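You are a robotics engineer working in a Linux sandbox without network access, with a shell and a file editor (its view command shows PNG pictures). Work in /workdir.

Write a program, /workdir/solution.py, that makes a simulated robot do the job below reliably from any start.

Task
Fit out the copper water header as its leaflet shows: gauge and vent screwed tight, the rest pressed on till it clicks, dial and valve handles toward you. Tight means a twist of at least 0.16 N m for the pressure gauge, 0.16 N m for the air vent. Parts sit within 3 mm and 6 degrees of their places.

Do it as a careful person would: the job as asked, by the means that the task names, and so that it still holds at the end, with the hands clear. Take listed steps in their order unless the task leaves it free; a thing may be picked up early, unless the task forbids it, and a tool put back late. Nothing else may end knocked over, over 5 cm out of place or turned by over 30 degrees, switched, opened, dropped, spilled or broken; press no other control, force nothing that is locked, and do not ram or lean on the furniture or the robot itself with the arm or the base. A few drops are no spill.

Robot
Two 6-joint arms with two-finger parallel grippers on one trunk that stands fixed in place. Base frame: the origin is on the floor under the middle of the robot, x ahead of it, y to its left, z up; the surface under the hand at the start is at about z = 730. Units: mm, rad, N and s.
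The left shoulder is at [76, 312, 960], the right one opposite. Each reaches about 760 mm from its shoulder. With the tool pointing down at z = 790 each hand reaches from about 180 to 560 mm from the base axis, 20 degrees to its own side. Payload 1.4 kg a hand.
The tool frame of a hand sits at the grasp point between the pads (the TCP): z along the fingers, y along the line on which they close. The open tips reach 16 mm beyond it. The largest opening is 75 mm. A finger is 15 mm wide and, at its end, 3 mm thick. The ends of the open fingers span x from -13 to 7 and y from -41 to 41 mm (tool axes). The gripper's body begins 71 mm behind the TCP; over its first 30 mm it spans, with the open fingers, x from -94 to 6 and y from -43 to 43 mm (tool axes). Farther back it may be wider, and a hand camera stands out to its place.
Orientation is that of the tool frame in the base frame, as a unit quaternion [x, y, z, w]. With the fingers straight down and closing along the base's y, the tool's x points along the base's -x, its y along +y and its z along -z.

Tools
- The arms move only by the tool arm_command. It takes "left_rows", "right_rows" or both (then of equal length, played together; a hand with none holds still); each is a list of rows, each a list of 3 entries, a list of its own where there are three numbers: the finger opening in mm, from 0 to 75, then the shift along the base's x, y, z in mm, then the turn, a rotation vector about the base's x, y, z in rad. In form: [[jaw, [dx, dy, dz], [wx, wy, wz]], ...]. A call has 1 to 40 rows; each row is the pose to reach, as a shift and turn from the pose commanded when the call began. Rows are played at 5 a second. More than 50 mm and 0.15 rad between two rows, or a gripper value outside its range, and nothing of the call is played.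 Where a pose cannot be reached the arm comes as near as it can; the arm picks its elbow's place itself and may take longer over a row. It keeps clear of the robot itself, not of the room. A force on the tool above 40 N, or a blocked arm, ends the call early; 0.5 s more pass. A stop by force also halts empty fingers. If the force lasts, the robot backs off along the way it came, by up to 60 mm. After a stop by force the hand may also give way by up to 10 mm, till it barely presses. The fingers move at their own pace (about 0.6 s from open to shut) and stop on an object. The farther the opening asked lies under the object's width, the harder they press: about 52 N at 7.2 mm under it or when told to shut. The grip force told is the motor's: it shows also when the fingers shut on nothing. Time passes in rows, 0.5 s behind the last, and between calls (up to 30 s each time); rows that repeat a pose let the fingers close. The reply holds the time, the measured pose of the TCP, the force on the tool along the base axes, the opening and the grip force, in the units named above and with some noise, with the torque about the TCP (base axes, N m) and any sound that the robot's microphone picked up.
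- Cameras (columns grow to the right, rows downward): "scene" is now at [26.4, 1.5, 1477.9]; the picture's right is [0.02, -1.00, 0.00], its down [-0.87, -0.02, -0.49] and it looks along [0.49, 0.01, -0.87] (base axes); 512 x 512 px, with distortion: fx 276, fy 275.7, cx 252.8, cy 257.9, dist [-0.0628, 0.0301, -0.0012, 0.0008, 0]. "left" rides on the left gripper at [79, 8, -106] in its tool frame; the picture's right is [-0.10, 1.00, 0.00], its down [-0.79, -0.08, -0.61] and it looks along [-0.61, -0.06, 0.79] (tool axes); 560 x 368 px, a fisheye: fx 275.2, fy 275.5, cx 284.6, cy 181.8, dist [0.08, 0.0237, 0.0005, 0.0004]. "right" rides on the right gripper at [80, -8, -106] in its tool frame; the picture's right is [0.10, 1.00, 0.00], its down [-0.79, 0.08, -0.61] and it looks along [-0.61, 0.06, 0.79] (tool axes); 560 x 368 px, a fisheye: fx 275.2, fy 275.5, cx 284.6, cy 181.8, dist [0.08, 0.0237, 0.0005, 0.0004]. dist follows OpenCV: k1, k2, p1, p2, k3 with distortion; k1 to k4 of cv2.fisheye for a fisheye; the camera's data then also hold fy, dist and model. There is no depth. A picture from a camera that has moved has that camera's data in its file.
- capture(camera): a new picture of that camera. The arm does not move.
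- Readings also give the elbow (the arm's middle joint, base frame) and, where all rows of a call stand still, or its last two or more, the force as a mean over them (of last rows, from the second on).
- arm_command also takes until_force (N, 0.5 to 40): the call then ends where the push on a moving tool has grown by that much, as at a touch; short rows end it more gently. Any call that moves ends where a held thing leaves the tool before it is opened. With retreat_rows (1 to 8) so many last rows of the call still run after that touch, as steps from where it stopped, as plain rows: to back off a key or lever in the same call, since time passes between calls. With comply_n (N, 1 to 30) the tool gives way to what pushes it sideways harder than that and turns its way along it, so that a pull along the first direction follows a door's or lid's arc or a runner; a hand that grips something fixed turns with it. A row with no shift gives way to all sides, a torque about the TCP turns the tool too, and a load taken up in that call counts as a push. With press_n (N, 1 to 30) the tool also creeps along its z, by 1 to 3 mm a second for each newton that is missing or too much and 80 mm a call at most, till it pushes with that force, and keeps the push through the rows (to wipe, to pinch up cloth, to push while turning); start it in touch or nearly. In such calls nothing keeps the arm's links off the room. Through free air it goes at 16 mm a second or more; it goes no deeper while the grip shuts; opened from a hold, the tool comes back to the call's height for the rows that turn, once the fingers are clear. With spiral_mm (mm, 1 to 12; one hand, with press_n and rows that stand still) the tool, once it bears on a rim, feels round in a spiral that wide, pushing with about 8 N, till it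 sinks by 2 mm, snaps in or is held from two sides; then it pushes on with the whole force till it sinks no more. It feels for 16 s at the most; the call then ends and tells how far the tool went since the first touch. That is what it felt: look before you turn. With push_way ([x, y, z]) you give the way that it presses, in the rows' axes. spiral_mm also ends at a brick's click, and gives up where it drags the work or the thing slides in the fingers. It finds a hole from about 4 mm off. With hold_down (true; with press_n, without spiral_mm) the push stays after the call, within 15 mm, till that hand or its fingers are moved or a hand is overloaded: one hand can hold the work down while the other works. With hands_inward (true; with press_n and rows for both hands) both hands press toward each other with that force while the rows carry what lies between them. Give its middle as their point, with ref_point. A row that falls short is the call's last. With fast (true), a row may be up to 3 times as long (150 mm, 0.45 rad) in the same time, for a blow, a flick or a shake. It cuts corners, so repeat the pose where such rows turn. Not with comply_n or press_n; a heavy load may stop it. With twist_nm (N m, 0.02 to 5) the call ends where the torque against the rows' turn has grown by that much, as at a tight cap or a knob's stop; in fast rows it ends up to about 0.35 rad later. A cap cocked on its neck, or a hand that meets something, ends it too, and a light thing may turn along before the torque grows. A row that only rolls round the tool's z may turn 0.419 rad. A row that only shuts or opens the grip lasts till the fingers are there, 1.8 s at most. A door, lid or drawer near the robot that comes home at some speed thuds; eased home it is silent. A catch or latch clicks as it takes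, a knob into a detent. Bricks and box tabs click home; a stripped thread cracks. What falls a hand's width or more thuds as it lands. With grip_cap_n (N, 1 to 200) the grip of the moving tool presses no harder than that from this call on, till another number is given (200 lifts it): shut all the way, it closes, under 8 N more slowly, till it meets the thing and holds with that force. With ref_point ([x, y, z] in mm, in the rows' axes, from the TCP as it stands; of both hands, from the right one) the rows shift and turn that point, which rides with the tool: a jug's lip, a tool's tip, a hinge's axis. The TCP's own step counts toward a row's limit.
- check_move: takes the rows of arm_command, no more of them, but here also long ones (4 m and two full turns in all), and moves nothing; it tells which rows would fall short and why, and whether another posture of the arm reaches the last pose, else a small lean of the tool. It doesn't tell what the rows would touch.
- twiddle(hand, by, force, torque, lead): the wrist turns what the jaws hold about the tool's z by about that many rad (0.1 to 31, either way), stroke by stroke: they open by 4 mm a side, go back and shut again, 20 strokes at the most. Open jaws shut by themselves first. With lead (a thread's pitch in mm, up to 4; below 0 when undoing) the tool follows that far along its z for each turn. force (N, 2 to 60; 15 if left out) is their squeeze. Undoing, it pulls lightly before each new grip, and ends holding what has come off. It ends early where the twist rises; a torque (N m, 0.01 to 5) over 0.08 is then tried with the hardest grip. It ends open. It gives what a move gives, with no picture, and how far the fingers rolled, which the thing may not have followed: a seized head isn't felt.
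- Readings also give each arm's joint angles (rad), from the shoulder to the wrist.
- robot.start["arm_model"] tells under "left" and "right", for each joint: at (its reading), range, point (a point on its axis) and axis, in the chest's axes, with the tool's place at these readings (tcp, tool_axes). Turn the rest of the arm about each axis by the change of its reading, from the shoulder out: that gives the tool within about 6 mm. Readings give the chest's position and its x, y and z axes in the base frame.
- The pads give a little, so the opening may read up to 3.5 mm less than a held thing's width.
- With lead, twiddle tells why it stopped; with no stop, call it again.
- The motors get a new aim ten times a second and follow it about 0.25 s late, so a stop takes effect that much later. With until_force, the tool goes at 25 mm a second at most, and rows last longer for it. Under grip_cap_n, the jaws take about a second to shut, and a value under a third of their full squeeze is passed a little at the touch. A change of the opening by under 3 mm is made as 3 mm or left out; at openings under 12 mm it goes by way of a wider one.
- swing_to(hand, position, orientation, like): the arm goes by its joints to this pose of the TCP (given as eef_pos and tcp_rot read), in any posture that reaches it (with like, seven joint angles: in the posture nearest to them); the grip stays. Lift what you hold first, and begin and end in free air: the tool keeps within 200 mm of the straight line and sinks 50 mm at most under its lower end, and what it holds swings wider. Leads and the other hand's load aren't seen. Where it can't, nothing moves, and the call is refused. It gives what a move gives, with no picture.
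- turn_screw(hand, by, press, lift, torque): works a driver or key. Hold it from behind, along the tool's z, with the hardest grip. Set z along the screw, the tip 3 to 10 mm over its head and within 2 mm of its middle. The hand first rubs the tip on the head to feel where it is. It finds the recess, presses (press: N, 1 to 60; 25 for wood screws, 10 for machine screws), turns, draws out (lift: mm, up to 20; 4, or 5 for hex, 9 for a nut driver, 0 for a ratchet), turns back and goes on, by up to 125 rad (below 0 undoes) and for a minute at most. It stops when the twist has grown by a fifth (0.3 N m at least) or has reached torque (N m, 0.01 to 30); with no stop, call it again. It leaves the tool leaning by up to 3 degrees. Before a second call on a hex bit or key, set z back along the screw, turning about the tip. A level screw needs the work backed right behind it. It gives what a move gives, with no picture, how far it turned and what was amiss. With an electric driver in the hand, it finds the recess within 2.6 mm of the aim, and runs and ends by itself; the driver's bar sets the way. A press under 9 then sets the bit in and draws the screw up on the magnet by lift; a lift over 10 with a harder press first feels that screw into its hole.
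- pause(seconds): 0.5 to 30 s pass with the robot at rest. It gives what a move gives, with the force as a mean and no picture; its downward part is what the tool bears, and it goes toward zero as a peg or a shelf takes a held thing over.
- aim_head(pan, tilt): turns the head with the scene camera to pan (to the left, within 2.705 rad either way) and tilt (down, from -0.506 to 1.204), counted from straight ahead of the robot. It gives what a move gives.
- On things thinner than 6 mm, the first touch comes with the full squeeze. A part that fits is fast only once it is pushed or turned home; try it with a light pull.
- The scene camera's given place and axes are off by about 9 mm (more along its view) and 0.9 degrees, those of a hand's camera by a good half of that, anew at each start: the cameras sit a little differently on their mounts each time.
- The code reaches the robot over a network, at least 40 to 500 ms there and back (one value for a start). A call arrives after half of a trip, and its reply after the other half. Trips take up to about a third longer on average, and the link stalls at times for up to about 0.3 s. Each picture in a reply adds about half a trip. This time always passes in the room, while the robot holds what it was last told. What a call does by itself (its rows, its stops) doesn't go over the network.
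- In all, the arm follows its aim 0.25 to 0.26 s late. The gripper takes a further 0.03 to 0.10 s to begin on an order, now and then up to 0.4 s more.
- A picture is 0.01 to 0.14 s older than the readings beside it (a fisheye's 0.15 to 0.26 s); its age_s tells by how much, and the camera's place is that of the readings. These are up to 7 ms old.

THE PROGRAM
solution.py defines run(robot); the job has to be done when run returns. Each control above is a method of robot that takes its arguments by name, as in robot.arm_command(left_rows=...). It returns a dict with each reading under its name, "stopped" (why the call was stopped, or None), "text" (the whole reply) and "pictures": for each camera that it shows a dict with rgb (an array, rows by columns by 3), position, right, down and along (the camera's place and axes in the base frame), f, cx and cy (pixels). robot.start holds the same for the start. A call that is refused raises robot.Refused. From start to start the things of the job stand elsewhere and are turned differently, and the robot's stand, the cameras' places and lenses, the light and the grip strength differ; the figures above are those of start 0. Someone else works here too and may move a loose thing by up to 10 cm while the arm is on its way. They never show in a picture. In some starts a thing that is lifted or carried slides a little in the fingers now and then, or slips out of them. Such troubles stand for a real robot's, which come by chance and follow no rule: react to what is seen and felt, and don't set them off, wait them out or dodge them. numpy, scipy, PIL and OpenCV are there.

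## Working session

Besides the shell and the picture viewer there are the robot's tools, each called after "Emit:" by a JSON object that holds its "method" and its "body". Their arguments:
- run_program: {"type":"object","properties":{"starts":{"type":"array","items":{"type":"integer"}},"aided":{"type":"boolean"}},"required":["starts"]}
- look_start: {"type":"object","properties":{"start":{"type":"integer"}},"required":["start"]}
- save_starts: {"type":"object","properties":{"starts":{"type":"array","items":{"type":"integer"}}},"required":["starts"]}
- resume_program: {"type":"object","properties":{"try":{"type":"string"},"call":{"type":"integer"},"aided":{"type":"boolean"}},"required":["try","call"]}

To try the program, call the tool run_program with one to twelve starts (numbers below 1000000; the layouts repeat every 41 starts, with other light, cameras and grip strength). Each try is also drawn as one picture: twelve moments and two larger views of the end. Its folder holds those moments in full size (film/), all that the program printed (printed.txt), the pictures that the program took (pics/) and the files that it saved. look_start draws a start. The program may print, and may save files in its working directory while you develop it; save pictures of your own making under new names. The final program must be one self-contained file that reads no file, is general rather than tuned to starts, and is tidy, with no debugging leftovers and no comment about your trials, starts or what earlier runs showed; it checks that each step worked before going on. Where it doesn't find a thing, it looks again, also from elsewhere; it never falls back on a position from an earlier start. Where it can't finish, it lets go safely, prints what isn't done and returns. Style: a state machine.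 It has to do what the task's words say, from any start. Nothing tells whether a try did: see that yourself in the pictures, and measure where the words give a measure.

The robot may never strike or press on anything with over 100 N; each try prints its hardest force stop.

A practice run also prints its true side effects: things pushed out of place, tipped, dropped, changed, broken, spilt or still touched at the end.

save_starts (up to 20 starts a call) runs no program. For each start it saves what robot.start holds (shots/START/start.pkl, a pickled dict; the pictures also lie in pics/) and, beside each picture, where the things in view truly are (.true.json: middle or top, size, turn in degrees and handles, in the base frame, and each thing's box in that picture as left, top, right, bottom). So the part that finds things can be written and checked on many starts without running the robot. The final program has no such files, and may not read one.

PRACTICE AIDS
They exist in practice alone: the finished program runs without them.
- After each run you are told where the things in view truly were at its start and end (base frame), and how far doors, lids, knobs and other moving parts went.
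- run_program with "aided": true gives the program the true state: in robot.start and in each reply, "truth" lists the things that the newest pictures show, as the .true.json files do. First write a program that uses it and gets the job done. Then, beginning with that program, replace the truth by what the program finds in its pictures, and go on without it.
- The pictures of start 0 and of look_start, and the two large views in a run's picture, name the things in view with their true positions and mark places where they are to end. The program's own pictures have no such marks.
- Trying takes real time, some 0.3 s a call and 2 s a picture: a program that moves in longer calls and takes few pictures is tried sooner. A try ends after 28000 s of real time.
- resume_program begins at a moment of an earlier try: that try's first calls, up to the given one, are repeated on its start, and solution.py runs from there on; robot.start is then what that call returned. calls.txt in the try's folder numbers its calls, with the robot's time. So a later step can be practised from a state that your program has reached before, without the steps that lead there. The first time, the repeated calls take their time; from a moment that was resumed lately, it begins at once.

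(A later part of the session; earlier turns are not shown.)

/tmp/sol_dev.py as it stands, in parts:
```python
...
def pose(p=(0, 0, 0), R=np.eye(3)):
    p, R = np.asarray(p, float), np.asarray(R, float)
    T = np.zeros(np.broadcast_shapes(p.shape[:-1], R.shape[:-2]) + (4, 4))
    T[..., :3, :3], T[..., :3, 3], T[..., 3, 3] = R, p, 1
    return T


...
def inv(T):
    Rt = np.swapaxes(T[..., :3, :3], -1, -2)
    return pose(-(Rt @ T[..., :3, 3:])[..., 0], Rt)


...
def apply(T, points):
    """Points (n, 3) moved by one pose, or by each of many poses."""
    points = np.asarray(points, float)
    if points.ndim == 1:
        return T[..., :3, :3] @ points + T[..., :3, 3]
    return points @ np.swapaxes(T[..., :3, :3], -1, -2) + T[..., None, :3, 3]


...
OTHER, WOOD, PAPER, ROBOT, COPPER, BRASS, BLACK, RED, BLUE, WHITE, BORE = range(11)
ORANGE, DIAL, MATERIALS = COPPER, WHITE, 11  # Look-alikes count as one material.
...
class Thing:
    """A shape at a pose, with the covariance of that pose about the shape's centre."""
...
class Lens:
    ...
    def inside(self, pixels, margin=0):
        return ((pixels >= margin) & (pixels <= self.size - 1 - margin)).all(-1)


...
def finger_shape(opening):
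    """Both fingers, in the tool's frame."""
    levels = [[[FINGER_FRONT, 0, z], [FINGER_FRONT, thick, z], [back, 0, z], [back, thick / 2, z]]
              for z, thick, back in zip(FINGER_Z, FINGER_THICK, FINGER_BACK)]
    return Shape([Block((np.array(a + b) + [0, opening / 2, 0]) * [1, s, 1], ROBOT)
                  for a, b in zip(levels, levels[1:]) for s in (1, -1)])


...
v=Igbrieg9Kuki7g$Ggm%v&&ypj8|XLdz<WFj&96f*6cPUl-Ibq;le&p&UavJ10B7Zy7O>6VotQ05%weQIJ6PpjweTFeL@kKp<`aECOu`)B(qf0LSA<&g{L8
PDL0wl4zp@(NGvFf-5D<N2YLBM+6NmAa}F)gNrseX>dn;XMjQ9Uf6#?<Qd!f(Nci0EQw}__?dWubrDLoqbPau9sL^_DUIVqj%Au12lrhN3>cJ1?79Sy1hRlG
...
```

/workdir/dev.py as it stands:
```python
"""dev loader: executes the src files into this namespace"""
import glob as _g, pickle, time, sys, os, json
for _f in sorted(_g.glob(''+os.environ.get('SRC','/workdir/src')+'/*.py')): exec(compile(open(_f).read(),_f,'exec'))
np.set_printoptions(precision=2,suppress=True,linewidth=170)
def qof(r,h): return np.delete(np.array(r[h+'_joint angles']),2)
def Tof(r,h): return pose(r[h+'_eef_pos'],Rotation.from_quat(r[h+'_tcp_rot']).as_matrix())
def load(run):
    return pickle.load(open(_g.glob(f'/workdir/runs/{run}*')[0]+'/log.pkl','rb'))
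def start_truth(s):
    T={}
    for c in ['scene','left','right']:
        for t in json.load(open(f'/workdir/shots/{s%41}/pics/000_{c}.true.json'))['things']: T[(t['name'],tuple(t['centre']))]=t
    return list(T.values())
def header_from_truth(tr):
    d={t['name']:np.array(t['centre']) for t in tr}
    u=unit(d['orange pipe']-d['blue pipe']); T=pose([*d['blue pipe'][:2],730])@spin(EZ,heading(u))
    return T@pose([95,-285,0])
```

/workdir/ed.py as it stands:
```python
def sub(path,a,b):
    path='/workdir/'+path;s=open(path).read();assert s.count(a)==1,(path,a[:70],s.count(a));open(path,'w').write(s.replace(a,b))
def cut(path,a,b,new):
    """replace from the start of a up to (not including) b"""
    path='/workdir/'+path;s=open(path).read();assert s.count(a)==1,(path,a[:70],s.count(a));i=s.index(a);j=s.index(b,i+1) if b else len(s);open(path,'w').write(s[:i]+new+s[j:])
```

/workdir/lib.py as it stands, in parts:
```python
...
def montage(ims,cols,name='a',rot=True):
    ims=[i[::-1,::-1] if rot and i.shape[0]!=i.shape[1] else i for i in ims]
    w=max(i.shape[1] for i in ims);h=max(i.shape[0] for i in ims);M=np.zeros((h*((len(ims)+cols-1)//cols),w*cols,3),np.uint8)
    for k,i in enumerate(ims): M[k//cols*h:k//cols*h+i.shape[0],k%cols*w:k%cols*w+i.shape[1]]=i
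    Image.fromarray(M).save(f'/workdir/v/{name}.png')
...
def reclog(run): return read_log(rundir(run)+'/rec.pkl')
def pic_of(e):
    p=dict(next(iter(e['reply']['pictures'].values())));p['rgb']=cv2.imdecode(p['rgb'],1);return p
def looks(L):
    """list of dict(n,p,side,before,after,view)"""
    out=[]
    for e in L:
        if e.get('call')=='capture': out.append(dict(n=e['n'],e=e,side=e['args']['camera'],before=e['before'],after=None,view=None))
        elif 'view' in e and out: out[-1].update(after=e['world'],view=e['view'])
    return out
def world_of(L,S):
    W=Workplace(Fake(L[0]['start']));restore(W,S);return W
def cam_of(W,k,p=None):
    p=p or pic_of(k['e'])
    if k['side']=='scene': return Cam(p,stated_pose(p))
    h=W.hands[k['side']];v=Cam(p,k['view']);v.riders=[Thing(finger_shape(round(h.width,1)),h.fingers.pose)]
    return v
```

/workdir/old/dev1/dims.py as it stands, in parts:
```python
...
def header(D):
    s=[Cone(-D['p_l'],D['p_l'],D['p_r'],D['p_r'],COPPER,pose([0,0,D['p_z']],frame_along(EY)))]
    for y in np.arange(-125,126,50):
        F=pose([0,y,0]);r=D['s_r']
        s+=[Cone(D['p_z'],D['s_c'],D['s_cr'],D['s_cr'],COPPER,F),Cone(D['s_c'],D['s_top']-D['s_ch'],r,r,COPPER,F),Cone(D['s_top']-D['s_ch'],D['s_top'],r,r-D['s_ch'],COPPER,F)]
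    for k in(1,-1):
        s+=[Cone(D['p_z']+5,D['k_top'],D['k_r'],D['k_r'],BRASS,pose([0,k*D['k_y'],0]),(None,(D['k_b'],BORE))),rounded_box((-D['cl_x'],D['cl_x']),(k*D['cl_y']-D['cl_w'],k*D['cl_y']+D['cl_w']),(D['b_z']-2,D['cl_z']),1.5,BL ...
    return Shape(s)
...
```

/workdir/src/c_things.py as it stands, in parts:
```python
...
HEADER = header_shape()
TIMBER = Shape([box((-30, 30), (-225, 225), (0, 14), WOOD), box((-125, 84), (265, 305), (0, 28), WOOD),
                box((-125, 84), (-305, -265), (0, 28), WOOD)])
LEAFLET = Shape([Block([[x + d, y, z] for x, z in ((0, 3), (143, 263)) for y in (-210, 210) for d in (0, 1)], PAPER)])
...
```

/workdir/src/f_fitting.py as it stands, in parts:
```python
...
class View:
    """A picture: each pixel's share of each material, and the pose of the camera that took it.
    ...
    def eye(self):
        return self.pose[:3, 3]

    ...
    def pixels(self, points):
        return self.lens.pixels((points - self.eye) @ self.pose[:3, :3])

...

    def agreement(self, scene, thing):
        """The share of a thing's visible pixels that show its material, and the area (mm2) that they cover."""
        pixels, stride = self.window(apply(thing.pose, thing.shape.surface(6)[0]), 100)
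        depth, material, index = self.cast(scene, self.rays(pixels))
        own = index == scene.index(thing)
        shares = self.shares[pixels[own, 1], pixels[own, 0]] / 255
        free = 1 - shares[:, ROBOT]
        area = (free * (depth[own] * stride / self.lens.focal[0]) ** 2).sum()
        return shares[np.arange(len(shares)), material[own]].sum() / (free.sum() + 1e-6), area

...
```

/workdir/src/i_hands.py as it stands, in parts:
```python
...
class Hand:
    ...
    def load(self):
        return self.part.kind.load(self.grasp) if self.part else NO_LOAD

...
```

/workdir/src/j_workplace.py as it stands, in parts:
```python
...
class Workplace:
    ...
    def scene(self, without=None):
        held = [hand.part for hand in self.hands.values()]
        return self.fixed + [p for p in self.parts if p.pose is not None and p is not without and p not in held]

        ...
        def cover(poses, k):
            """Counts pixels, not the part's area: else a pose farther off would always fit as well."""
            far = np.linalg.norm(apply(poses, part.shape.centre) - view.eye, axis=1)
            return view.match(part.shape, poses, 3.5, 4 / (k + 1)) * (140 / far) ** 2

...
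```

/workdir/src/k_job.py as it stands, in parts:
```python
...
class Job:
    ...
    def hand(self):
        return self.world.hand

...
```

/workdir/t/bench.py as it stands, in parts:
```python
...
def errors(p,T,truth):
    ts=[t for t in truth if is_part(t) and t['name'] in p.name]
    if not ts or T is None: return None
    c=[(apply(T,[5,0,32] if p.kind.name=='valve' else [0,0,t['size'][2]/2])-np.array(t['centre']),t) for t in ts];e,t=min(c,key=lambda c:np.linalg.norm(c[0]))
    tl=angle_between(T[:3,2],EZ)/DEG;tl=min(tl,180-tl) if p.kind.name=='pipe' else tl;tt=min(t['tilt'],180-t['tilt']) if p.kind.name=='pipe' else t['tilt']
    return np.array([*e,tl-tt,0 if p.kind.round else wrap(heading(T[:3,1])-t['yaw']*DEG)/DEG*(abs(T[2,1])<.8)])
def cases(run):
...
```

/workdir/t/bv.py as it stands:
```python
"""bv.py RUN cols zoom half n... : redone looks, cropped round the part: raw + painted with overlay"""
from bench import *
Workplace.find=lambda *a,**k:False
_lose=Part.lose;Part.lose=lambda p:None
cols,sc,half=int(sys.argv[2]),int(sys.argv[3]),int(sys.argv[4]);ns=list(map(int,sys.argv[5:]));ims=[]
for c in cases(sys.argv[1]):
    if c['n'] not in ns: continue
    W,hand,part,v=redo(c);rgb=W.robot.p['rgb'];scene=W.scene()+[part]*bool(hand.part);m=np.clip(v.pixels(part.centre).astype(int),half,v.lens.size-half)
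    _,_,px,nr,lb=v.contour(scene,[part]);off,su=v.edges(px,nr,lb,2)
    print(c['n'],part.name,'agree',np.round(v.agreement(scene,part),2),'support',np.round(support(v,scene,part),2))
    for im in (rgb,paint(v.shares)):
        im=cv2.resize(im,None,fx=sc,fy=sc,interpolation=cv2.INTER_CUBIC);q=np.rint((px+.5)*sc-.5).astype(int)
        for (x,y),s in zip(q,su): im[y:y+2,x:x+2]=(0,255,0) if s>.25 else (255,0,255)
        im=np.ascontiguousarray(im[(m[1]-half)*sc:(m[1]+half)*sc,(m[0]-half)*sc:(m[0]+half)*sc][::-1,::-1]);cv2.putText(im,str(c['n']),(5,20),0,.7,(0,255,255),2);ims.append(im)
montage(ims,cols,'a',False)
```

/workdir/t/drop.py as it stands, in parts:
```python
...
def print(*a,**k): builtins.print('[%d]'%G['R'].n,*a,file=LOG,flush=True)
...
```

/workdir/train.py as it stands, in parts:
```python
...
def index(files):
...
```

View /workdir/v/a.png

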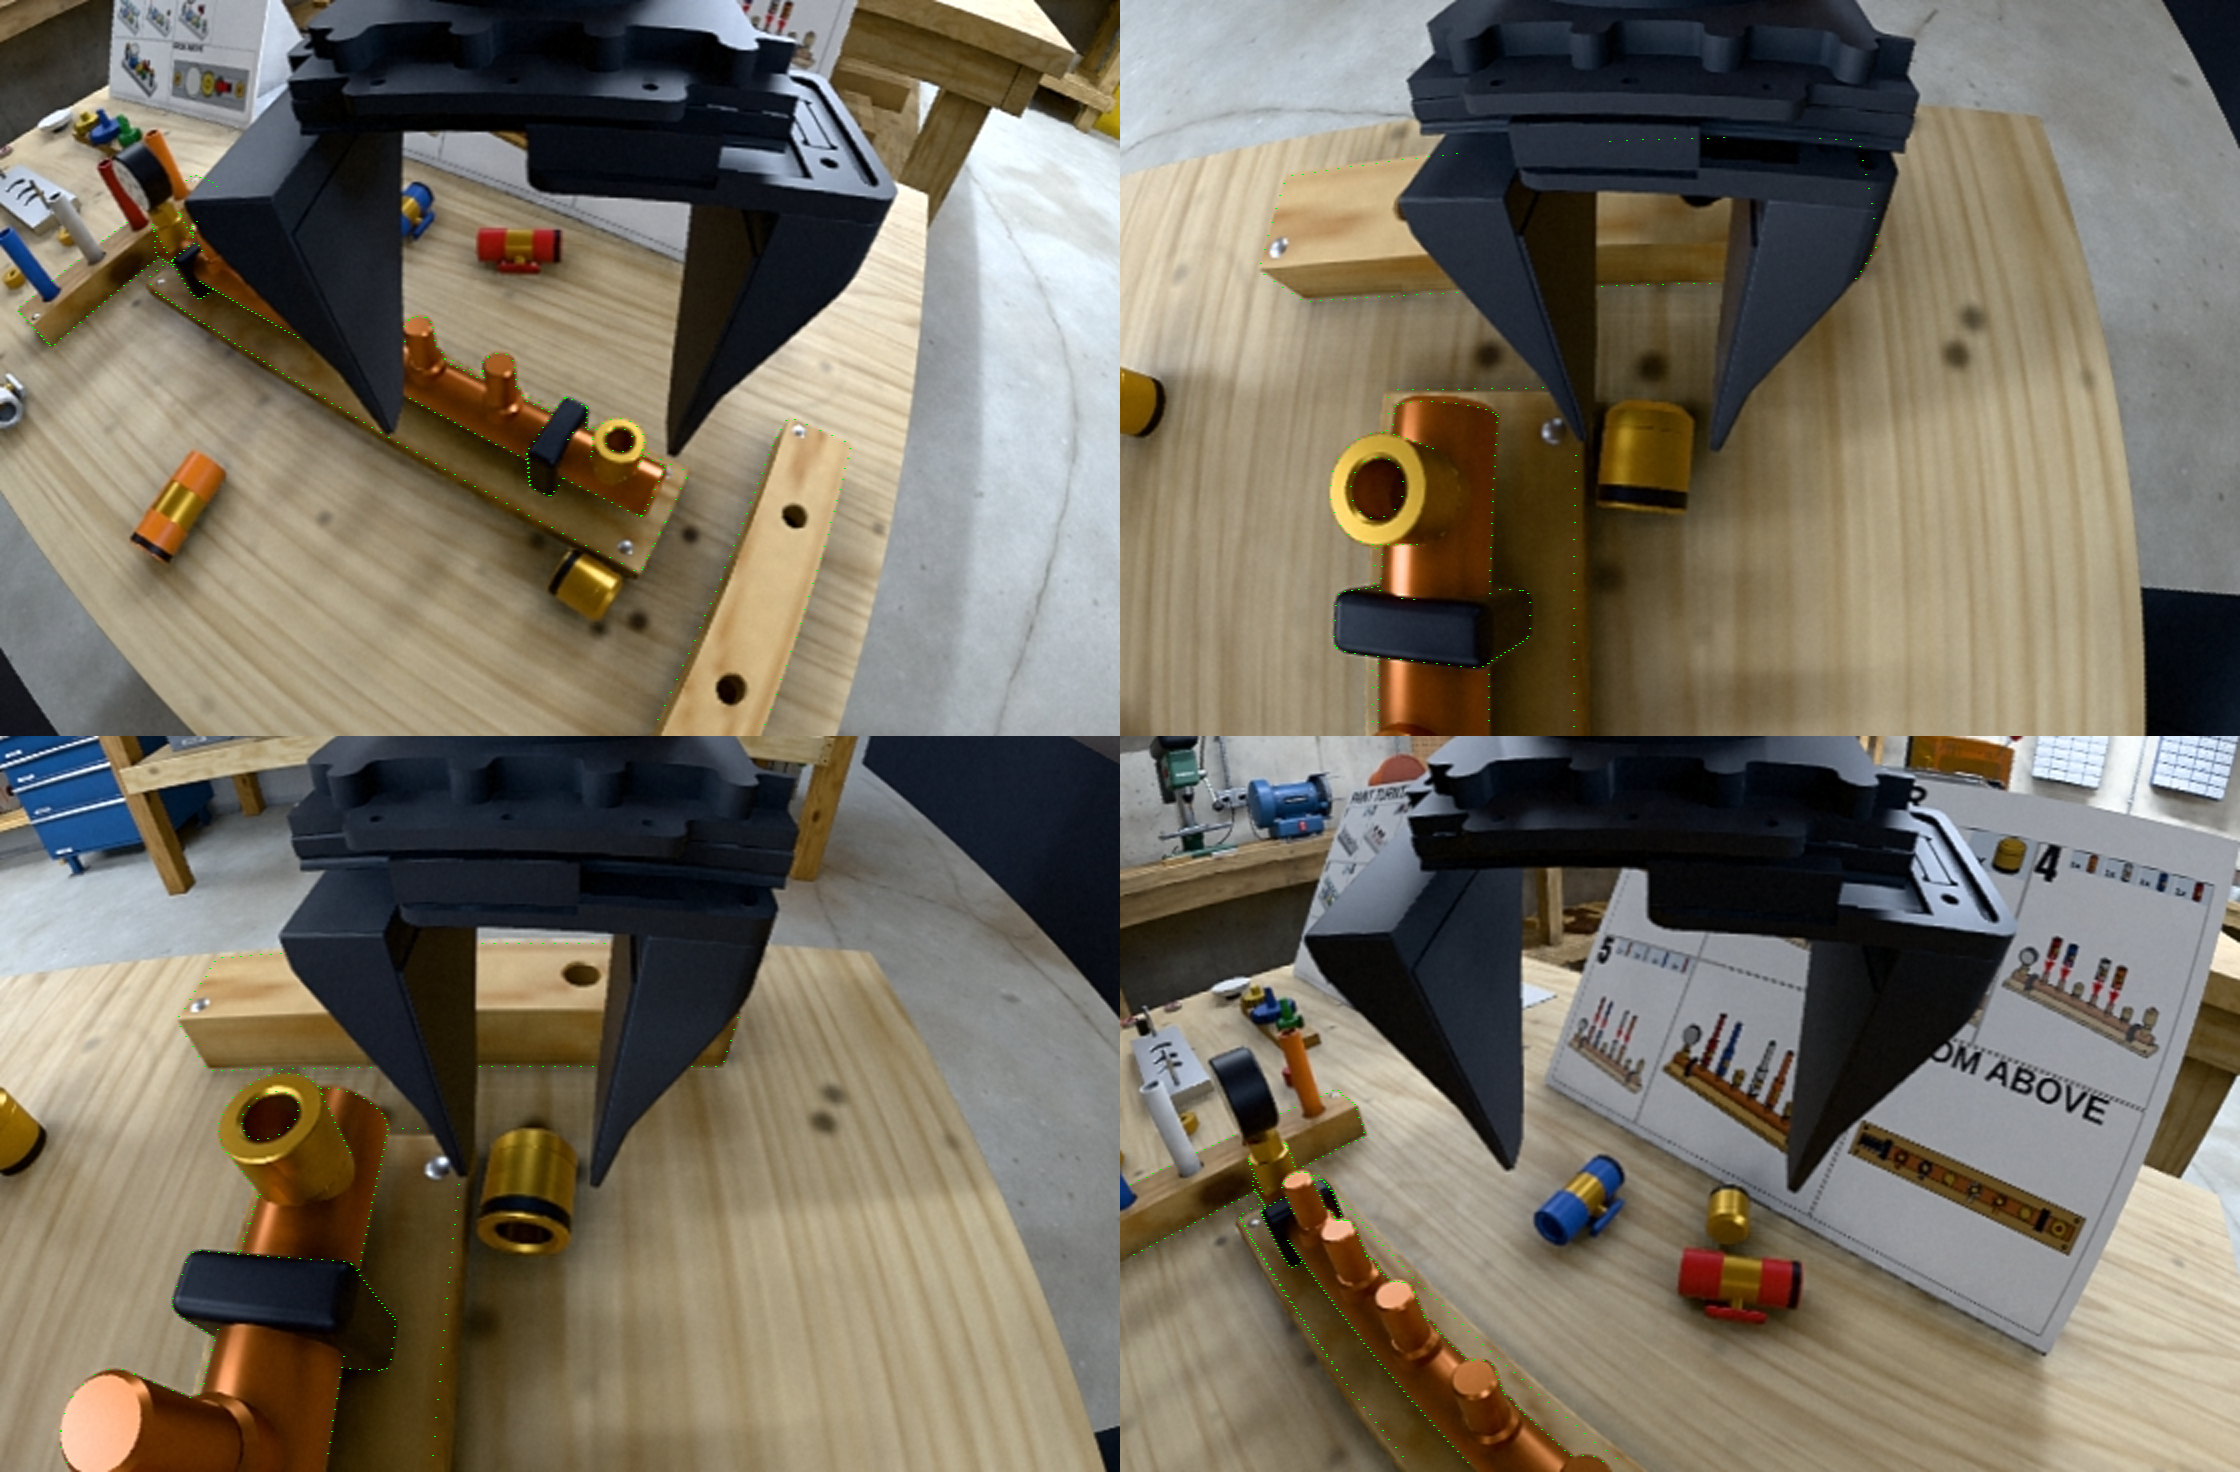

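```bash
cd /workdir && cat > /tmp/r.py <<'EOF'
from lib import *
ims=[]
for run in ('061_start287','064_start344'):
  L=reclog(run);K=[k for k in looks(L) if k['side']!='scene' and k['view'] is not None][:400:2]
  xs,ys=np.arange(-140,100,.5),np.arange(-320,320,.5);X,Y=np.meshgrid(xs,ys,indexing='ij')
  acc={z:[np.zeros(X.shape+(3,)),np.zeros(X.shape)] for z in (14,28)}
  for k in K:
    W=world_of(L,k['after']);p=pic_of(k['e']);v=cam_of(W,k,p)
    for z in acc:
        P=apply(W.header.pose,np.stack([X,Y,0*X+z],-1));px=v.pixels(P).astype(np.float32);d=np.linalg.norm(P-v.eye,axis=-1)
        im=cv2.remap(p['rgb'],px[...,0],px[...,1],cv2.INTER_LINEAR).astype(float);w=v.lens.inside(px,10)*(200/d)**3*((v.eye[2]-P[...,2])/d)**4*(im[...,0]>im[...,2]*1.15)
        acc[z][0]+=im*w[...,None];acc[z][1]+=w
  for z in acc:
    im=np.clip(acc[z][0]/(acc[z][1][...,None]+1e-9)*1.2,0,255).astype(np.uint8)
    for x in (-125,-35,-30,30,35,84): im[int((x+140)*2),::8]=(0,255,0)
    for y in (-305,-265,-225,225,265,305): im[::8,int((y+320)*2)]=(0,255,0)
    ims.append(im)
montage(ims,1,'a',False)
EOF
./py /tmp/r.py 2>&1 | tail -3 || PYTHONPATH=. ./py /tmp/r.py
```

```text
(no output)
```

View /workdir/v/a.png

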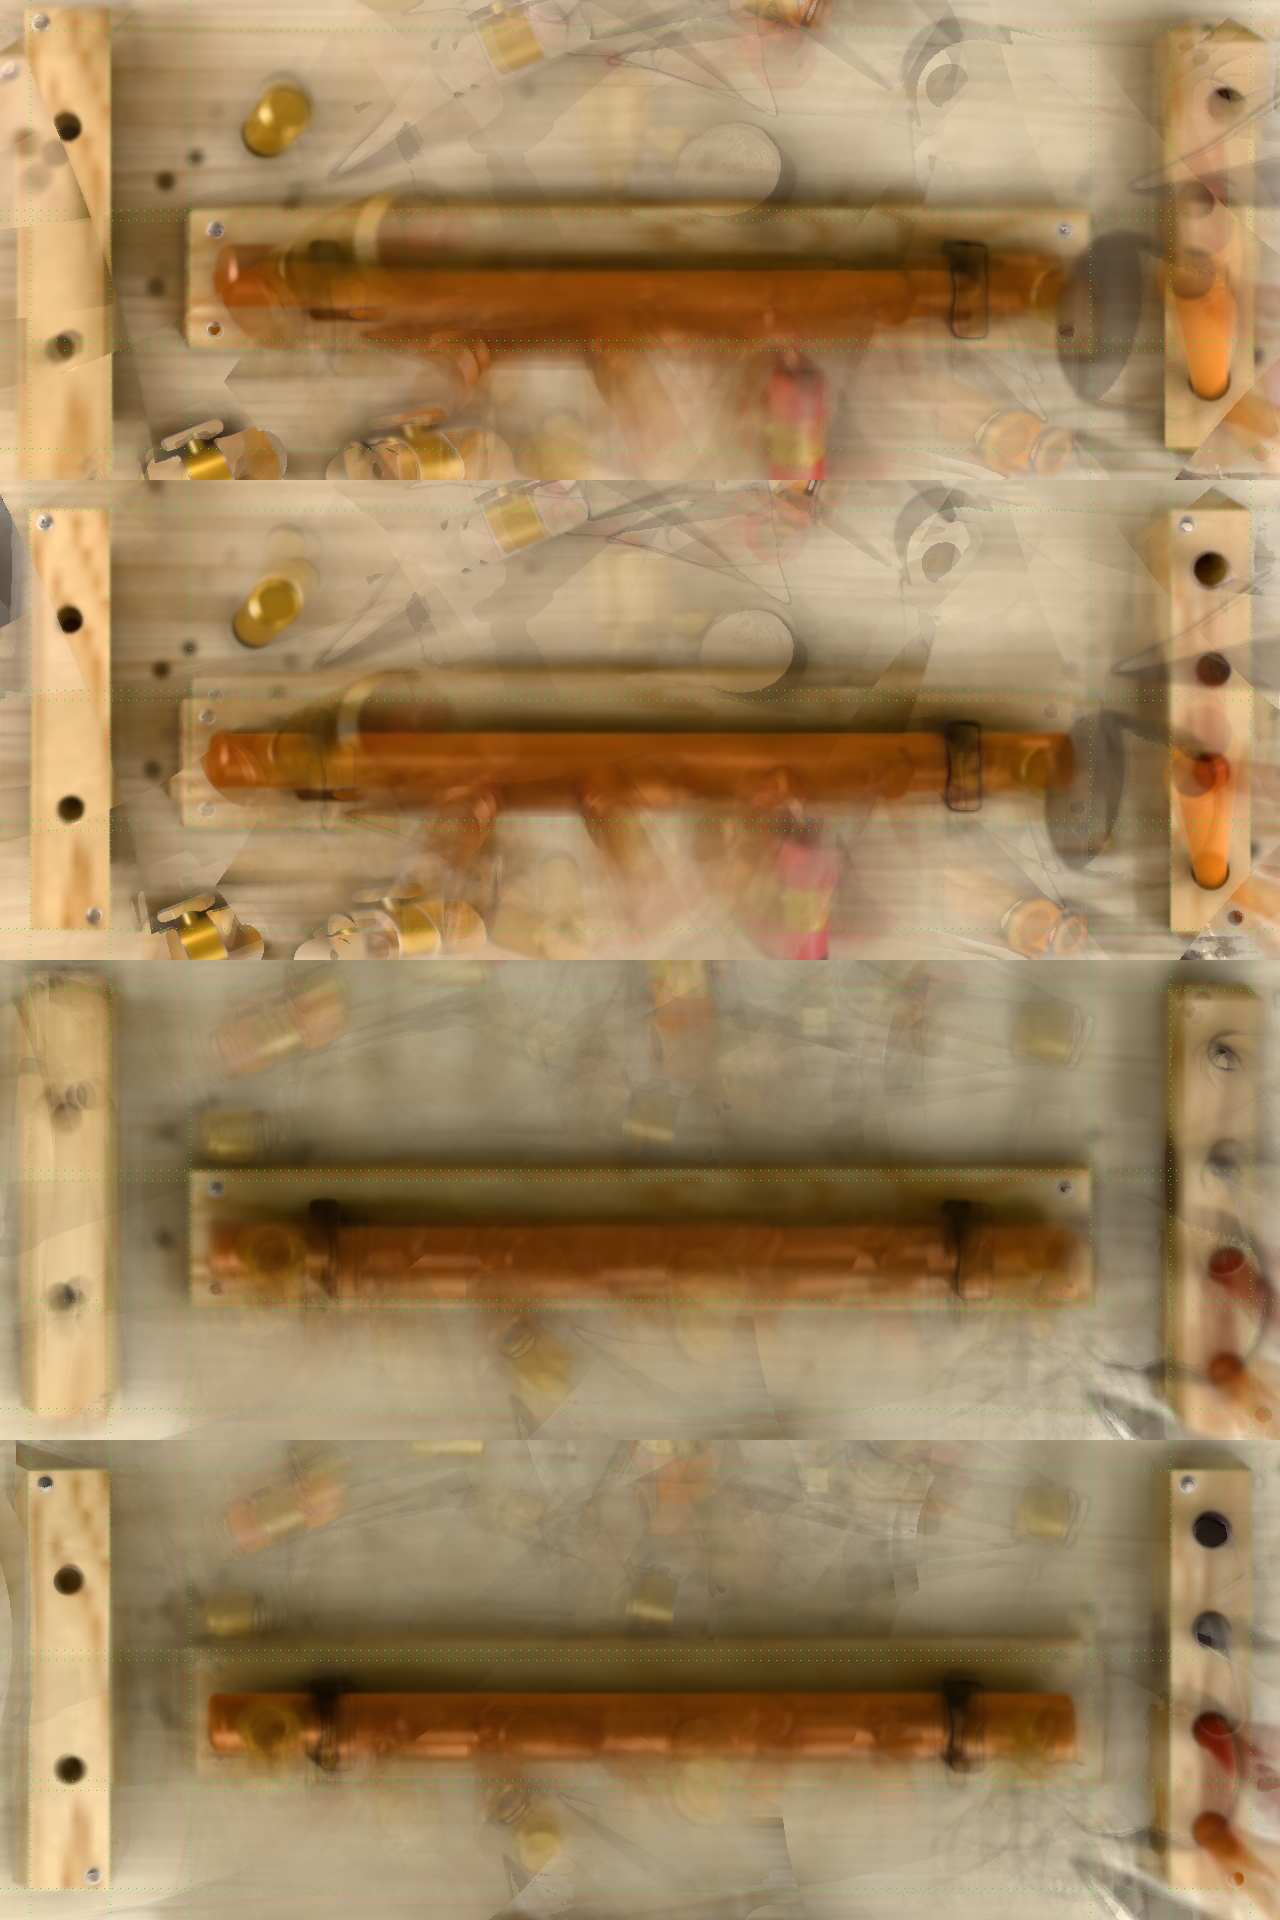

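```bash
cd /workdir && sed -i 's/box((-30, 30), (-225, 225), (0, 14), WOOD), box((-125, 84), (265/box((-35, 35), (-225, 225), (0, 14), WOOD), box((-125, 85), (265/; s/box((-125, 84), (-305/box((-125, 85), (-305/' src/c_things.py && grep -n "TIMBER =" -A1 src/c_things.py && ./py t/ev.py 064_start329 1150 1330 | cut -c1-150 | head -60; cat runs/064_start329/log.txt | sed -n 1,60p | cut -c1-110 | grep -v DROP | head -30
```

```text
59:TIMBER = Shape([box((-35, 35), (-225, 225), (0, 14), WOOD), box((-125, 85), (265, 305), (0, 28), WOOD),
60-                box((-125, 85), (-305, -265), (0, 28), WOOD)])
1151 CARRY watch_load r sure 0.93 blue valve held 0.94 [-0.44  0.27 -0.42] tilt 0.2/0.0 yaw -0.2 foot 29
1157 PUT_DOWN let_go r sure 0.98 blue valve [-0.08 -0.22 -0.11] tilt 0.4/0.0 yaw 0.9 foot 0
1159 SHOVE follow r sure 0.97 inner stop cap [ 1.24  0.04 -1.8 ] tilt 89.0/90.0 foot -4
1165 SHOVE follow r sure 0.92 inner stop cap [-0.23 -0.73 -0.21] tilt 89.1/90.0 foot -4
1171 SEEK look_at r sure 0.99 inner stop cap LOST
1173 SEEK look_at r sure 0.97 inner stop cap LOST
1175 SHOVE follow r sure 0.93 inner stop cap [-0.64 -0.28 -0.4 ] tilt 90.3/90.0 foot -2
1181 SHOVE follow r sure 0.89 inner stop cap [-0.4  -0.31 -0.51] tilt 90.6/90.0 foot -2
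1190 SEEK look_at r sure 0.98 inner stop cap LOST
1192 SEEK look_at r sure 0.99 inner stop cap LOST
1194 PICK follow r sure 0.78 inner stop cap [-0.53 -0.72 -0.75] tilt 90.4/90.0 foot -2
1196 PICK follow r sure 0.94 inner stop cap [-0.35 -0.67 -0.69] tilt 90.4/90.0 foot -2
1201 PICK follow r sure 0.84 inner stop cap [-0.06 -1.05 -1.43] tilt 90.4/90.0 foot -2
1203 PICK follow r sure 0.94 inner stop cap [-0.04 -1.11 -1.32] tilt 90.4/90.0 foot -2
1210 PICK follow r sure 0.83 inner stop cap [ 0.24 -1.07 -1.27] tilt 90.5/90.0 foot -1
1212 PICK follow r sure 0.90 inner stop cap [ 0.26 -1.13 -1.05] tilt 90.4/90.0 foot -1
1219 PICK follow r sure 0.99 inner stop cap [ 0.12 -0.64 -0.41] tilt 90.2/90.0 foot -2
1221 PICK follow r sure 0.94 inner stop cap [-0.01 -0.8  -0.63] tilt 90.2/90.0 foot -2
1225 PICK pick r sure 0.87 inner stop cap held 0.67 [ 0.28 -1.99  1.12] tilt 90.8/90.0 foot 26
1227 CARRY watch_load r sure 0.97 inner stop cap held 0.41 [ 0.52 -2.36  1.77] tilt 90.0/90.0 foot 30
1232 PUT_DOWN let_go r sure 0.94 inner stop cap [-0.67 -0.86  0.79] tilt 89.9/90.0 foot -2
1235 PICK follow r sure 0.95 inner stop cap [-0.94  0.17  0.33] tilt 89.6/90.0 foot -2
1237 PICK follow r sure 0.95 inner stop cap [-0.9   0.1   0.25] tilt 89.3/90.0 foot -2
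1241 PICK pick r sure 0.94 inner stop cap held 0.99 [-0.07 -0.2  -0.52] tilt 89.2/90.0 foot 26
1244 CARRY watch_load r sure 0.84 inner stop cap held 0.84 [-0.24  0.04 -0.46] tilt 1.0/1.0 foot 30
1251 PUT_DOWN let_go r sure 0.87 inner stop cap [-1.03  0.3  -0.76] tilt 0.9/0.0 foot 0
1253 PICK follow r sure 0.97 inner stop cap [-1.45  0.62 -0.16] tilt 1.4/0.0 foot 0
1255 PICK follow r sure 0.99 inner stop cap [-1.47  0.42 -0.13] tilt 2.0/0.0 foot 0
1259 PICK pick r sure 0.95 inner stop cap held 0.96 [-1.09  0.47  0.02] tilt 2.5/0.0 foot 28
1264 SEEK look_at r sure 0.99 inner stop cap LOST
1266 SEEK look_at r sure 0.91 inner stop cap LOST
1268 PICK follow r sure 0.54 inner stop cap LOST
1271 SEEK look_at r sure 0.97 inner stop cap LOST
1273 SEEK look_at r sure 0.97 inner stop cap LOST
1275 PICK follow r sure 0.79 inner stop cap [-0.2  -0.18  2.46] tilt 1.0/180.0 foot 0
1277 PICK follow r sure 0.75 inner stop cap [-0.37  0.1   1.99] tilt 0.7/180.0 foot 0
1284 PICK pick r sure 0.91 inner stop cap held 0.28 [-0.56  0.13  1.41] tilt 1.2/179.0 foot 27
1286 CARRY watch_load r sure 0.97 inner stop cap held 0.30 [-0.02 -0.7   1.91] tilt 0.2/179.0 foot 30
1291 PUT_DOWN let_go r sure 0.83 inner stop cap [ 0.08 -0.29  1.83] tilt 0.7/180.0 foot 0
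1293 PICK follow r sure 0.81 inner stop cap [ 0.32 -0.6   1.7 ] tilt 1.4/180.0 foot 0
1295 PICK follow r sure 0.75 inner stop cap [ 0.33 -0.61  1.5 ] tilt 1.2/180.0 foot 0
1299 PICK pick r sure 0.89 inner stop cap held 0.28 [ 0.77 -0.41  0.54] tilt 0.8/180.0 foot 29
1301 CARRY watch_load r sure 0.98 inner stop cap held 0.36 [0.29 0.14 1.42] tilt 0.2/179.0 foot 27
1306 PUT_DOWN let_go r sure 0.84 inner stop cap [0.84 0.48 1.38] tilt 0.5/180.0 foot 0
1308 PICK follow r sure 0.83 inner stop cap [ 0.39 -0.1   1.52] tilt 0.9/180.0 foot 0
1310 PICK follow r sure 0.77 inner stop cap [0.22 0.04 1.11] tilt 0.6/180.0 foot 0
1314 PICK pick r sure 0.91 inner stop cap held 0.28 [ 0.35 -0.1   0.97] tilt 0.8/180.0 foot 28
1316 CARRY watch_load r sure 0.96 inner stop cap held 0.35 [0.32 0.08 1.25] tilt 0.3/179.0 foot 28
1322 PUT_DOWN let_go r sure 0.85 inner stop cap [0.95 0.68 1.27] tilt 0.5/180.0 foot 0
1324 PICK follow r sure 0.84 inner stop cap [0.85 1.49 1.44] tilt 0.4/180.0 foot 0
1326 PICK follow r sure 0.79 inner stop cap [0.66 1.34 1.44] tilt 0.4/180.0 foot 0
[30] PICK: the fingers have no room round the pressure gauge.
[62] CARRY: dropped.
[96] CARRY: dropped.
[296] CARRY: dropped.
[327] PICK: the right hand met something.
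[338] PICK: the pressure gauge slipped out of the fingers.
[374] CARRY: the right hand was stopped.
[418] CARRY: dropped.
[679] PICK: the outer stop cap isn't where it was.
[695] CARRY: dropped.
[711] CARRY: dropped.
[778] CARRY: dropped.
[1197] PICK: the right hand met something.
[1205] PICK: the fingers didn't get the inner stop cap.
[1214] PICK: the fingers didn't get the inner stop cap.
[1261] CARRY: dropped.
[1268] PICK: the inner stop cap isn't where it was.
[1391] SET_ON: the inner stop cap didn't go in.
[1461] SET_ON: the inner stop cap didn't go in.
[1549] SET_ON: the inner stop cap didn't go in.
[1625] SET_ON: the inner stop cap didn't go in.
[1710] SET_ON: the inner stop cap didn't go in.
[1777] SET_ON: the inner stop cap sits otherwise in the fingers.
[1873] CARRY: dropped.
[1946] CARRY: dropped.
[2033] CARRY: dropped.
[2050] CARRY: dropped.
[2085] CARRY: dropped.
[2122] CARRY: dropped.
[2205] SHOVE: the white valve isn't where it was.
```

```bash
cd /workdir && ./py t/bv.py 064_start329 4 4 40 1273 1275 1284 1291 1293 1301 && cp v/a.png v/b.png;  ./py t/ev.py 064_start357 700 800 | cut -c1-130 | head -24
```

```text
702 SET_ON watch_load r sure 0.99 outer stop cap held 0.35 [-0.77  0.31  2.53] tilt 0.6/179.0 foot 83
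704 SET_ON watch_load r sure 0.99 outer stop cap held 0.37 [-0.81  0.44  2.53] tilt 0.2/179.0 foot 83
709 SET_ON watch_load r sure 0.99 outer stop cap held 0.32 [-0.14 -0.12  2.31] tilt 0.3/179.0 foot 86
713 SET_ON watch_load r sure 0.99 outer stop cap held 0.38 [-0.06  0.18  2.41] tilt 0.3/179.0 foot 82
716 SET_ON watch_load r sure 0.99 outer stop cap held 0.38 [-0.6   0.15  2.1 ] tilt 0.2/179.0 foot 83
721 SET_ON watch_load r sure 0.99 outer stop cap held 0.39 [-0.45 -0.26  2.69] tilt 0.9/180.0 foot 83
723 SET_ON watch_load r sure 0.99 outer stop cap held 0.41 [-0.4  -0.48  2.39] tilt 0.3/179.0 foot 82
726 SET_ON watch_load r sure 0.99 outer stop cap held 0.38 [-0.4   0.15  1.93] tilt 0.3/179.0 foot 82
729 SET_ON watch_load r sure 0.99 outer stop cap held 0.39 [ 0.11 -0.01  2.64] tilt 0.0/179.0 foot 82
733 SET_ON watch_load r sure 0.99 outer stop cap held 0.39 [-0.28 -0.19  2.56] tilt 0.3/179.0 foot 84
736 SET_ON watch_load r sure 0.99 outer stop cap held 0.38 [-0.49  0.05  2.67] tilt 0.4/179.0 foot 83
741 SET_ON watch_load r sure 0.99 outer stop cap held 0.39 [ 0.   -0.16  2.69] tilt 0.4/179.0 foot 83
743 SET_ON watch_load r sure 0.99 outer stop cap held 0.38 [-0.62  0.34  2.78] tilt 0.2/179.0 foot 83
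748 SET_ON watch_load r sure 0.98 outer stop cap held 0.36 [-0.04  0.06  2.63] tilt 0.3/179.0 foot 86
750 SET_ON watch_load r sure 0.99 outer stop cap held 0.35 [-0.03  0.16  2.76] tilt 0.2/179.0 foot 83
755 SET_ON watch_load r sure 0.99 outer stop cap held 0.36 [-0.62 -0.3   2.36] tilt 0.5/179.0 foot 85
758 RECOVER recover r sure 0.98 outer stop cap held 0.39 [-0.6   0.29  2.67] tilt 0.5/179.0 foot 104
760 CARRY watch_load r sure 0.97 outer stop cap held 0.38 [-0.58 -0.1   2.34] tilt 0.1/179.0 foot 103
762 SET_ON watch_load r sure 0.99 outer stop cap held 0.39 [-0.66 -0.59  1.96] tilt 0.1/179.0 foot 83
767 SET_ON watch_load r sure 0.99 outer stop cap held 0.40 [-0.06  0.25  3.  ] tilt 0.4/179.0 foot 83
769 SET_ON watch_load r sure 0.98 outer stop cap held 0.39 [-0.33 -0.22  2.53] tilt 0.2/179.0 foot 82
771 SET_ON watch_load r sure 0.99 outer stop cap held 0.40 [-0.02 -0.5   2.12] tilt 0.2/179.0 foot 82
777 SET_ON watch_load r sure 0.99 outer stop cap held 0.34 [-0.3   0.27  2.02] tilt 0.5/179.0 foot 85
780 SET_ON watch_load r sure 0.99 outer stop cap held 0.39 [ 0.11 -0.2   2.52] tilt 0.0/179.0 foot 82Traceback (most recent call last):
  File "/workdir/t/bv.py", line 8, in <module>
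    W,hand,part,v=redo(c);rgb=W.robot.p['rgb'];scene=W.scene()+[part]*bool(hand.part);m=np.clip(v.pixels(part.centre).astype(int),half,v.lens.size-half)
                                                                                                         ^^^^^^^^^^^
  File "/workdir/src/b_shapes.py", line 176, in centre
    return apply(self.pose, self.shape.centre)
  File "/workdir/src/a_geom.py", line 68, in apply
    return T[..., :3, :3] @ points + T[..., :3, 3]
           ~^^^^^^^^^^^^^
TypeError: 'NoneType' object is not subscriptable
```

```bash
cd /workdir && ./py t/bv.py 064_start329 4 4 40 1275 1277 1284 1291 1293 1301 && cp v/a.png v/b.png;  ./py t/ev.py 064_start357 640 700 | cut -c1-130 | head -24
```

```text
1275 inner stop cap agree [  0.75 811.87] support [  0.61 167.  ]
1277 inner stop cap agree [  0.76 792.33] support [  0.53 187.  ]
1284 inner stop cap agree [  0.81 626.73] support [  0.28 166.  ]
1291 inner stop cap agree [  0.75 814.61] support [  0.62 165.  ]
1293 inner stop cap agree [  0.75 818.47] support [  0.57 159.  ]
1301 inner stop cap agree [  0.81 464.63] support [  0.36 166.  ]
640 PICK follow r sure 0.73 outer stop cap [-0.07 -0.35  2.99] tilt 2.9/180.0 foot 0
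642 PICK follow r sure 0.60 outer stop cap [-0.01 -0.28  3.45] tilt 3.0/180.0 foot 0
648 PICK pick r sure 0.80 outer stop cap held 0.37 [ 0.55 -0.21  2.89] tilt 2.1/180.0 foot 28
650 CARRY watch_load r sure 0.98 outer stop cap held 0.29 [0.42 0.21 2.82] tilt 0.4/178.0 foot 27
655 PUT_DOWN let_go r sure 0.87 outer stop cap [1.35 1.01 0.89] tilt 0.5/180.0 foot 0
657 PICK follow r sure 0.85 outer stop cap [-0.01  1.19  1.29] tilt 0.4/180.0 foot 0
659 PICK follow r sure 0.82 outer stop cap [0.03 0.59 2.16] tilt 0.2/180.0 foot 0
663 PICK pick r sure 0.94 outer stop cap held 0.25 [0.35 0.26 1.76] tilt 0.9/180.0 foot 29
665 CARRY watch_load r sure 0.99 outer stop cap held 0.27 [0.09 0.52 1.46] tilt 0.1/178.0 foot 26
671 PUT_DOWN let_go r sure 0.87 outer stop cap [1.11 0.6  1.56] tilt 1.1/180.0 foot 0
673 PICK follow r sure 0.87 outer stop cap [0.54 1.02 1.72] tilt 0.7/180.0 foot 0
675 PICK follow r sure 0.83 outer stop cap [0.44 0.82 2.07] tilt 0.3/180.0 foot 0
679 PICK pick r sure 0.95 outer stop cap held 0.28 [-0.21  0.35  2.8 ] tilt 1.0/180.0 foot 26
681 CARRY watch_load r sure 0.99 outer stop cap held 0.34 [ 0.29 -0.03  1.67] tilt 0.6/179.0 foot 28
686 PUT_DOWN let_go r sure 0.87 outer stop cap [0.98 0.45 1.28] tilt 0.8/180.0 foot 0
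688 PICK follow r sure 0.87 outer stop cap [-0.02  0.59  1.53] tilt 0.7/180.0 foot 0
690 PICK follow r sure 0.81 outer stop cap [0.02 0.52 2.1 ] tilt 0.4/180.0 foot 0
694 PICK pick r sure 0.96 outer stop cap held 0.29 [ 0.4  -0.07  2.37] tilt 0.8/180.0 foot 28
696 CARRY watch_load r sure 0.97 outer stop cap held 0.37 [-0.74  0.    2.79] tilt 1.1/180.0 foot 102
698 SET_ON watch_load r sure 0.99 outer stop cap held 0.38 [-0.49 -0.07  2.67] tilt 0.2/179.0 foot 82
```

View /workdir/v/b.png

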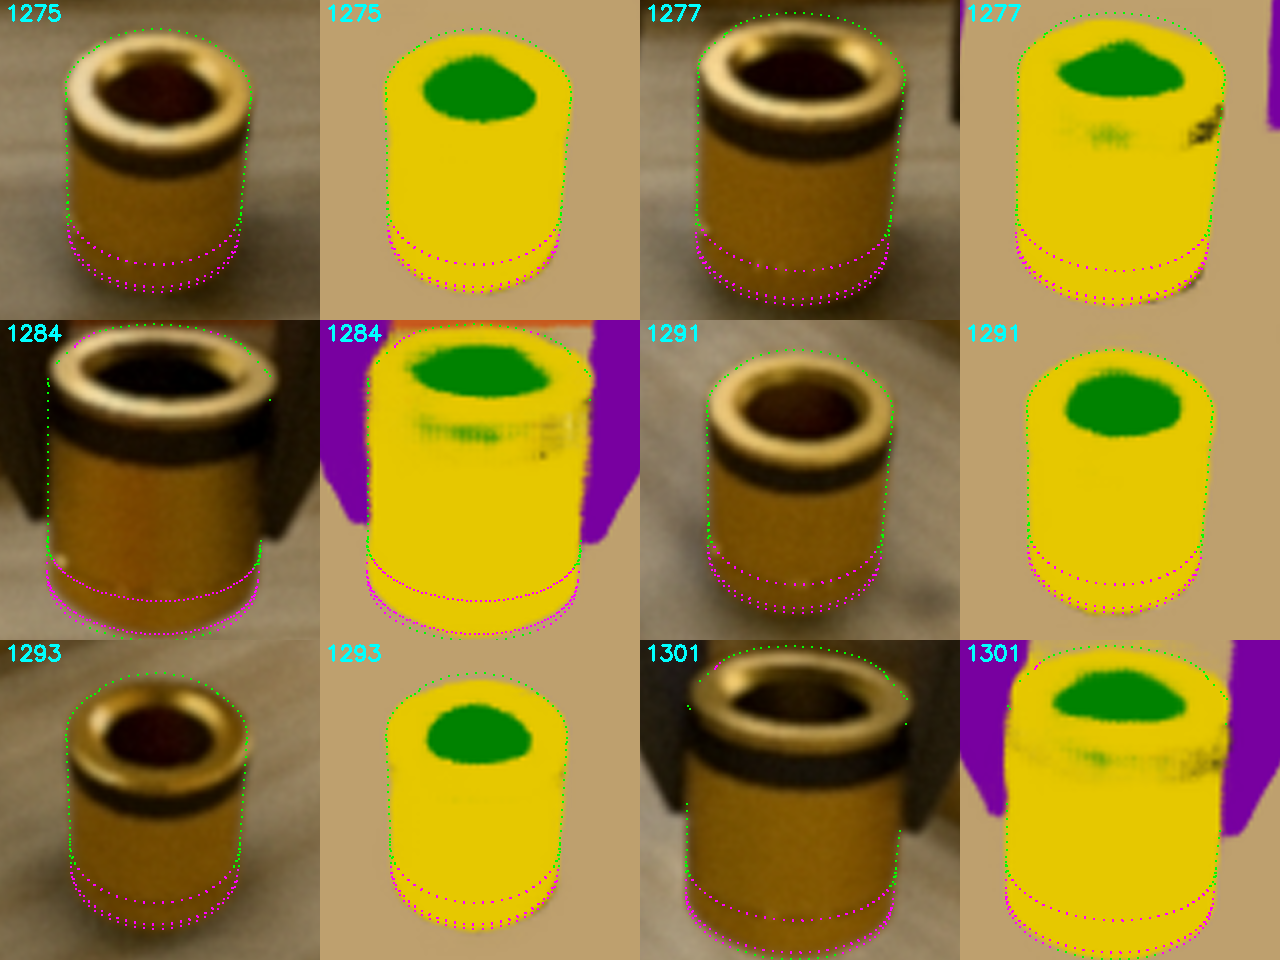

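```bash
cd /workdir && cat > /tmp/e.py <<'EOF'
from ed import *
f='src/f_fitting.py'
sub(f,'''    def agreement(self, scene, thing):
        """The share of a thing's visible pixels that show its material, and the area (mm2) that they cover."""''','''    def agreement(self, scene, thing, materials=range(MATERIALS)):
        """Of a thing's visible pixels of these materials: the share that shows them, and their area (mm2)."""''')
sub(f,"own = index == scene.index(thing)\n","own = (index == scene.index(thing)) & np.isin(material, materials)\n")
EOF
PYTHONPATH=. ./py /tmp/e.py; cat > t/te.py <<'EOF'
"""te.py out.pkl step RUN...: end scores of the current cap/valve in recorded looks"""
from bench import *
out=[]
for run in sys.argv[3:]:
    cs=[c for c in cases(run) if c['cur'] is not None and 2<=c['cur']<8 and c['caller'] not in('look_at',)]
    for i,c in enumerate(cs):
        if i%(int(sys.argv[2])*(1 if c['cur']<4 else 2)): continue
        W=world_of(c['L'],c['old']['world']);part=W.parts[c['cur']];hand=W.hands[c['side']]
        if part.pose is None: continue
        v=View(pic_of(c['cap']),c['old']['view']);v.riders=[Thing(finger_shape(round(hand.width,1)),hand.fingers.pose)]
        D=c['H']@inv(W.header.pose);e=errors(part,D@part.pose,c['cap']['reply'].get('truth') or []);scene=W.scene(part)
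        ts=(part,Thing(part.shape,part.pose@part.kind.reversal))
        sc=[[np.prod(v.agreement(scene+[t],t,m)) for t in ts] for m in (range(MATERIALS),[BLACK],[BORE])]
        out.append(dict(run=run,n=c['n'],name=part.name,state=c['state'],caller=c['caller'],held=bool(hand.part),e=e,sc=np.array(sc),T=part.pose,far=np.linalg.norm(part.centre-v.eye)))
pickle.dump(out,open(sys.argv[1],'wb'))
EOF
(./py t/te.py /tmp/te1.pkl 2 064_start357 064_start329 064_start338 061_start289 064_start366) 2>&1 | tail -5 &
(./py t/te.py /tmp/te2.pkl 2 064_start360 064_start349 064_start344 061_start293 064_start368 064_start359) 2>&1 | tail -5; wait
cat > t/tes.py <<'EOF'
from lib import *
R=sum([pickle.load(open(f,'rb')) for f in sys.argv[1:]],[]);R=[r for r in R if r['e'] is not None]
for kind in('cap','valve'):
  for wrong in(0,1):
    S=[r for r in R if kind in r['name'] and (abs(r['e'][3])>100)==wrong]
    if not S: continue
    old=np.array([r['sc'][0,0]-r['sc'][0,1] for r in S]);new=np.array([r['sc'][1:,0].sum()-r['sc'][1:,1].sum() for r in S])
    print(kind,'wrong' if wrong else 'right',len(S),'old',np.percentile(old,[0,1,5,25,50,75,100]).round(),'new',np.percentile(new,[0,1,5,25,50,75,100]).round())
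    for r,a,b in zip(S,old,new):
        if not wrong and b<-12: print('   ',r['run'][4:],r['n'],r['name'],r['caller'],r['e'].round(),r['sc'].round().tolist(),'z %.2f'%r['T'][2,2])
EOF
./py t/tes.py /tmp/te1.pkl /tmp/te2.pkl
```

```text
cap right 241 old [-111.   -9.    1.  145.  215.  270.  298.] new [-50. -39.  -0.  40.  68.  94. 192.]
    start368 696 inner stop cap watch_load [ -75. -141.  -29.    2.    0.] [[90.0, 105.0], [0.0, 0.0], [0.0, 33.0]] z 1.00
    start359 659 outer stop cap follow [-2. -2. -2.  6.  0.] [[580.0, 515.0], [0.0, 1.0], [0.0, 42.0]] z -0.11
    start359 669 outer stop cap watch_load [ 0. -2. -1. -6.  0.] [[555.0, 501.0], [0.0, 1.0], [0.0, 48.0]] z -0.01
    start359 684 outer stop cap pick [-0.  0. -0.  2.  0.] [[507.0, 618.0], [0.0, 50.0], [0.0, 0.0]] z -0.03
cap wrong 169 old [-48. -27. -17.  -4.   4.  26.  66.] new [-119. -117. -102.  -95.  -90.  -51.   -8.]
valve right 343 old [-33. -11.   4.  28. 116. 158. 229.] new [ -2.  -1.   0.   7.  46.  73. 117.]
```

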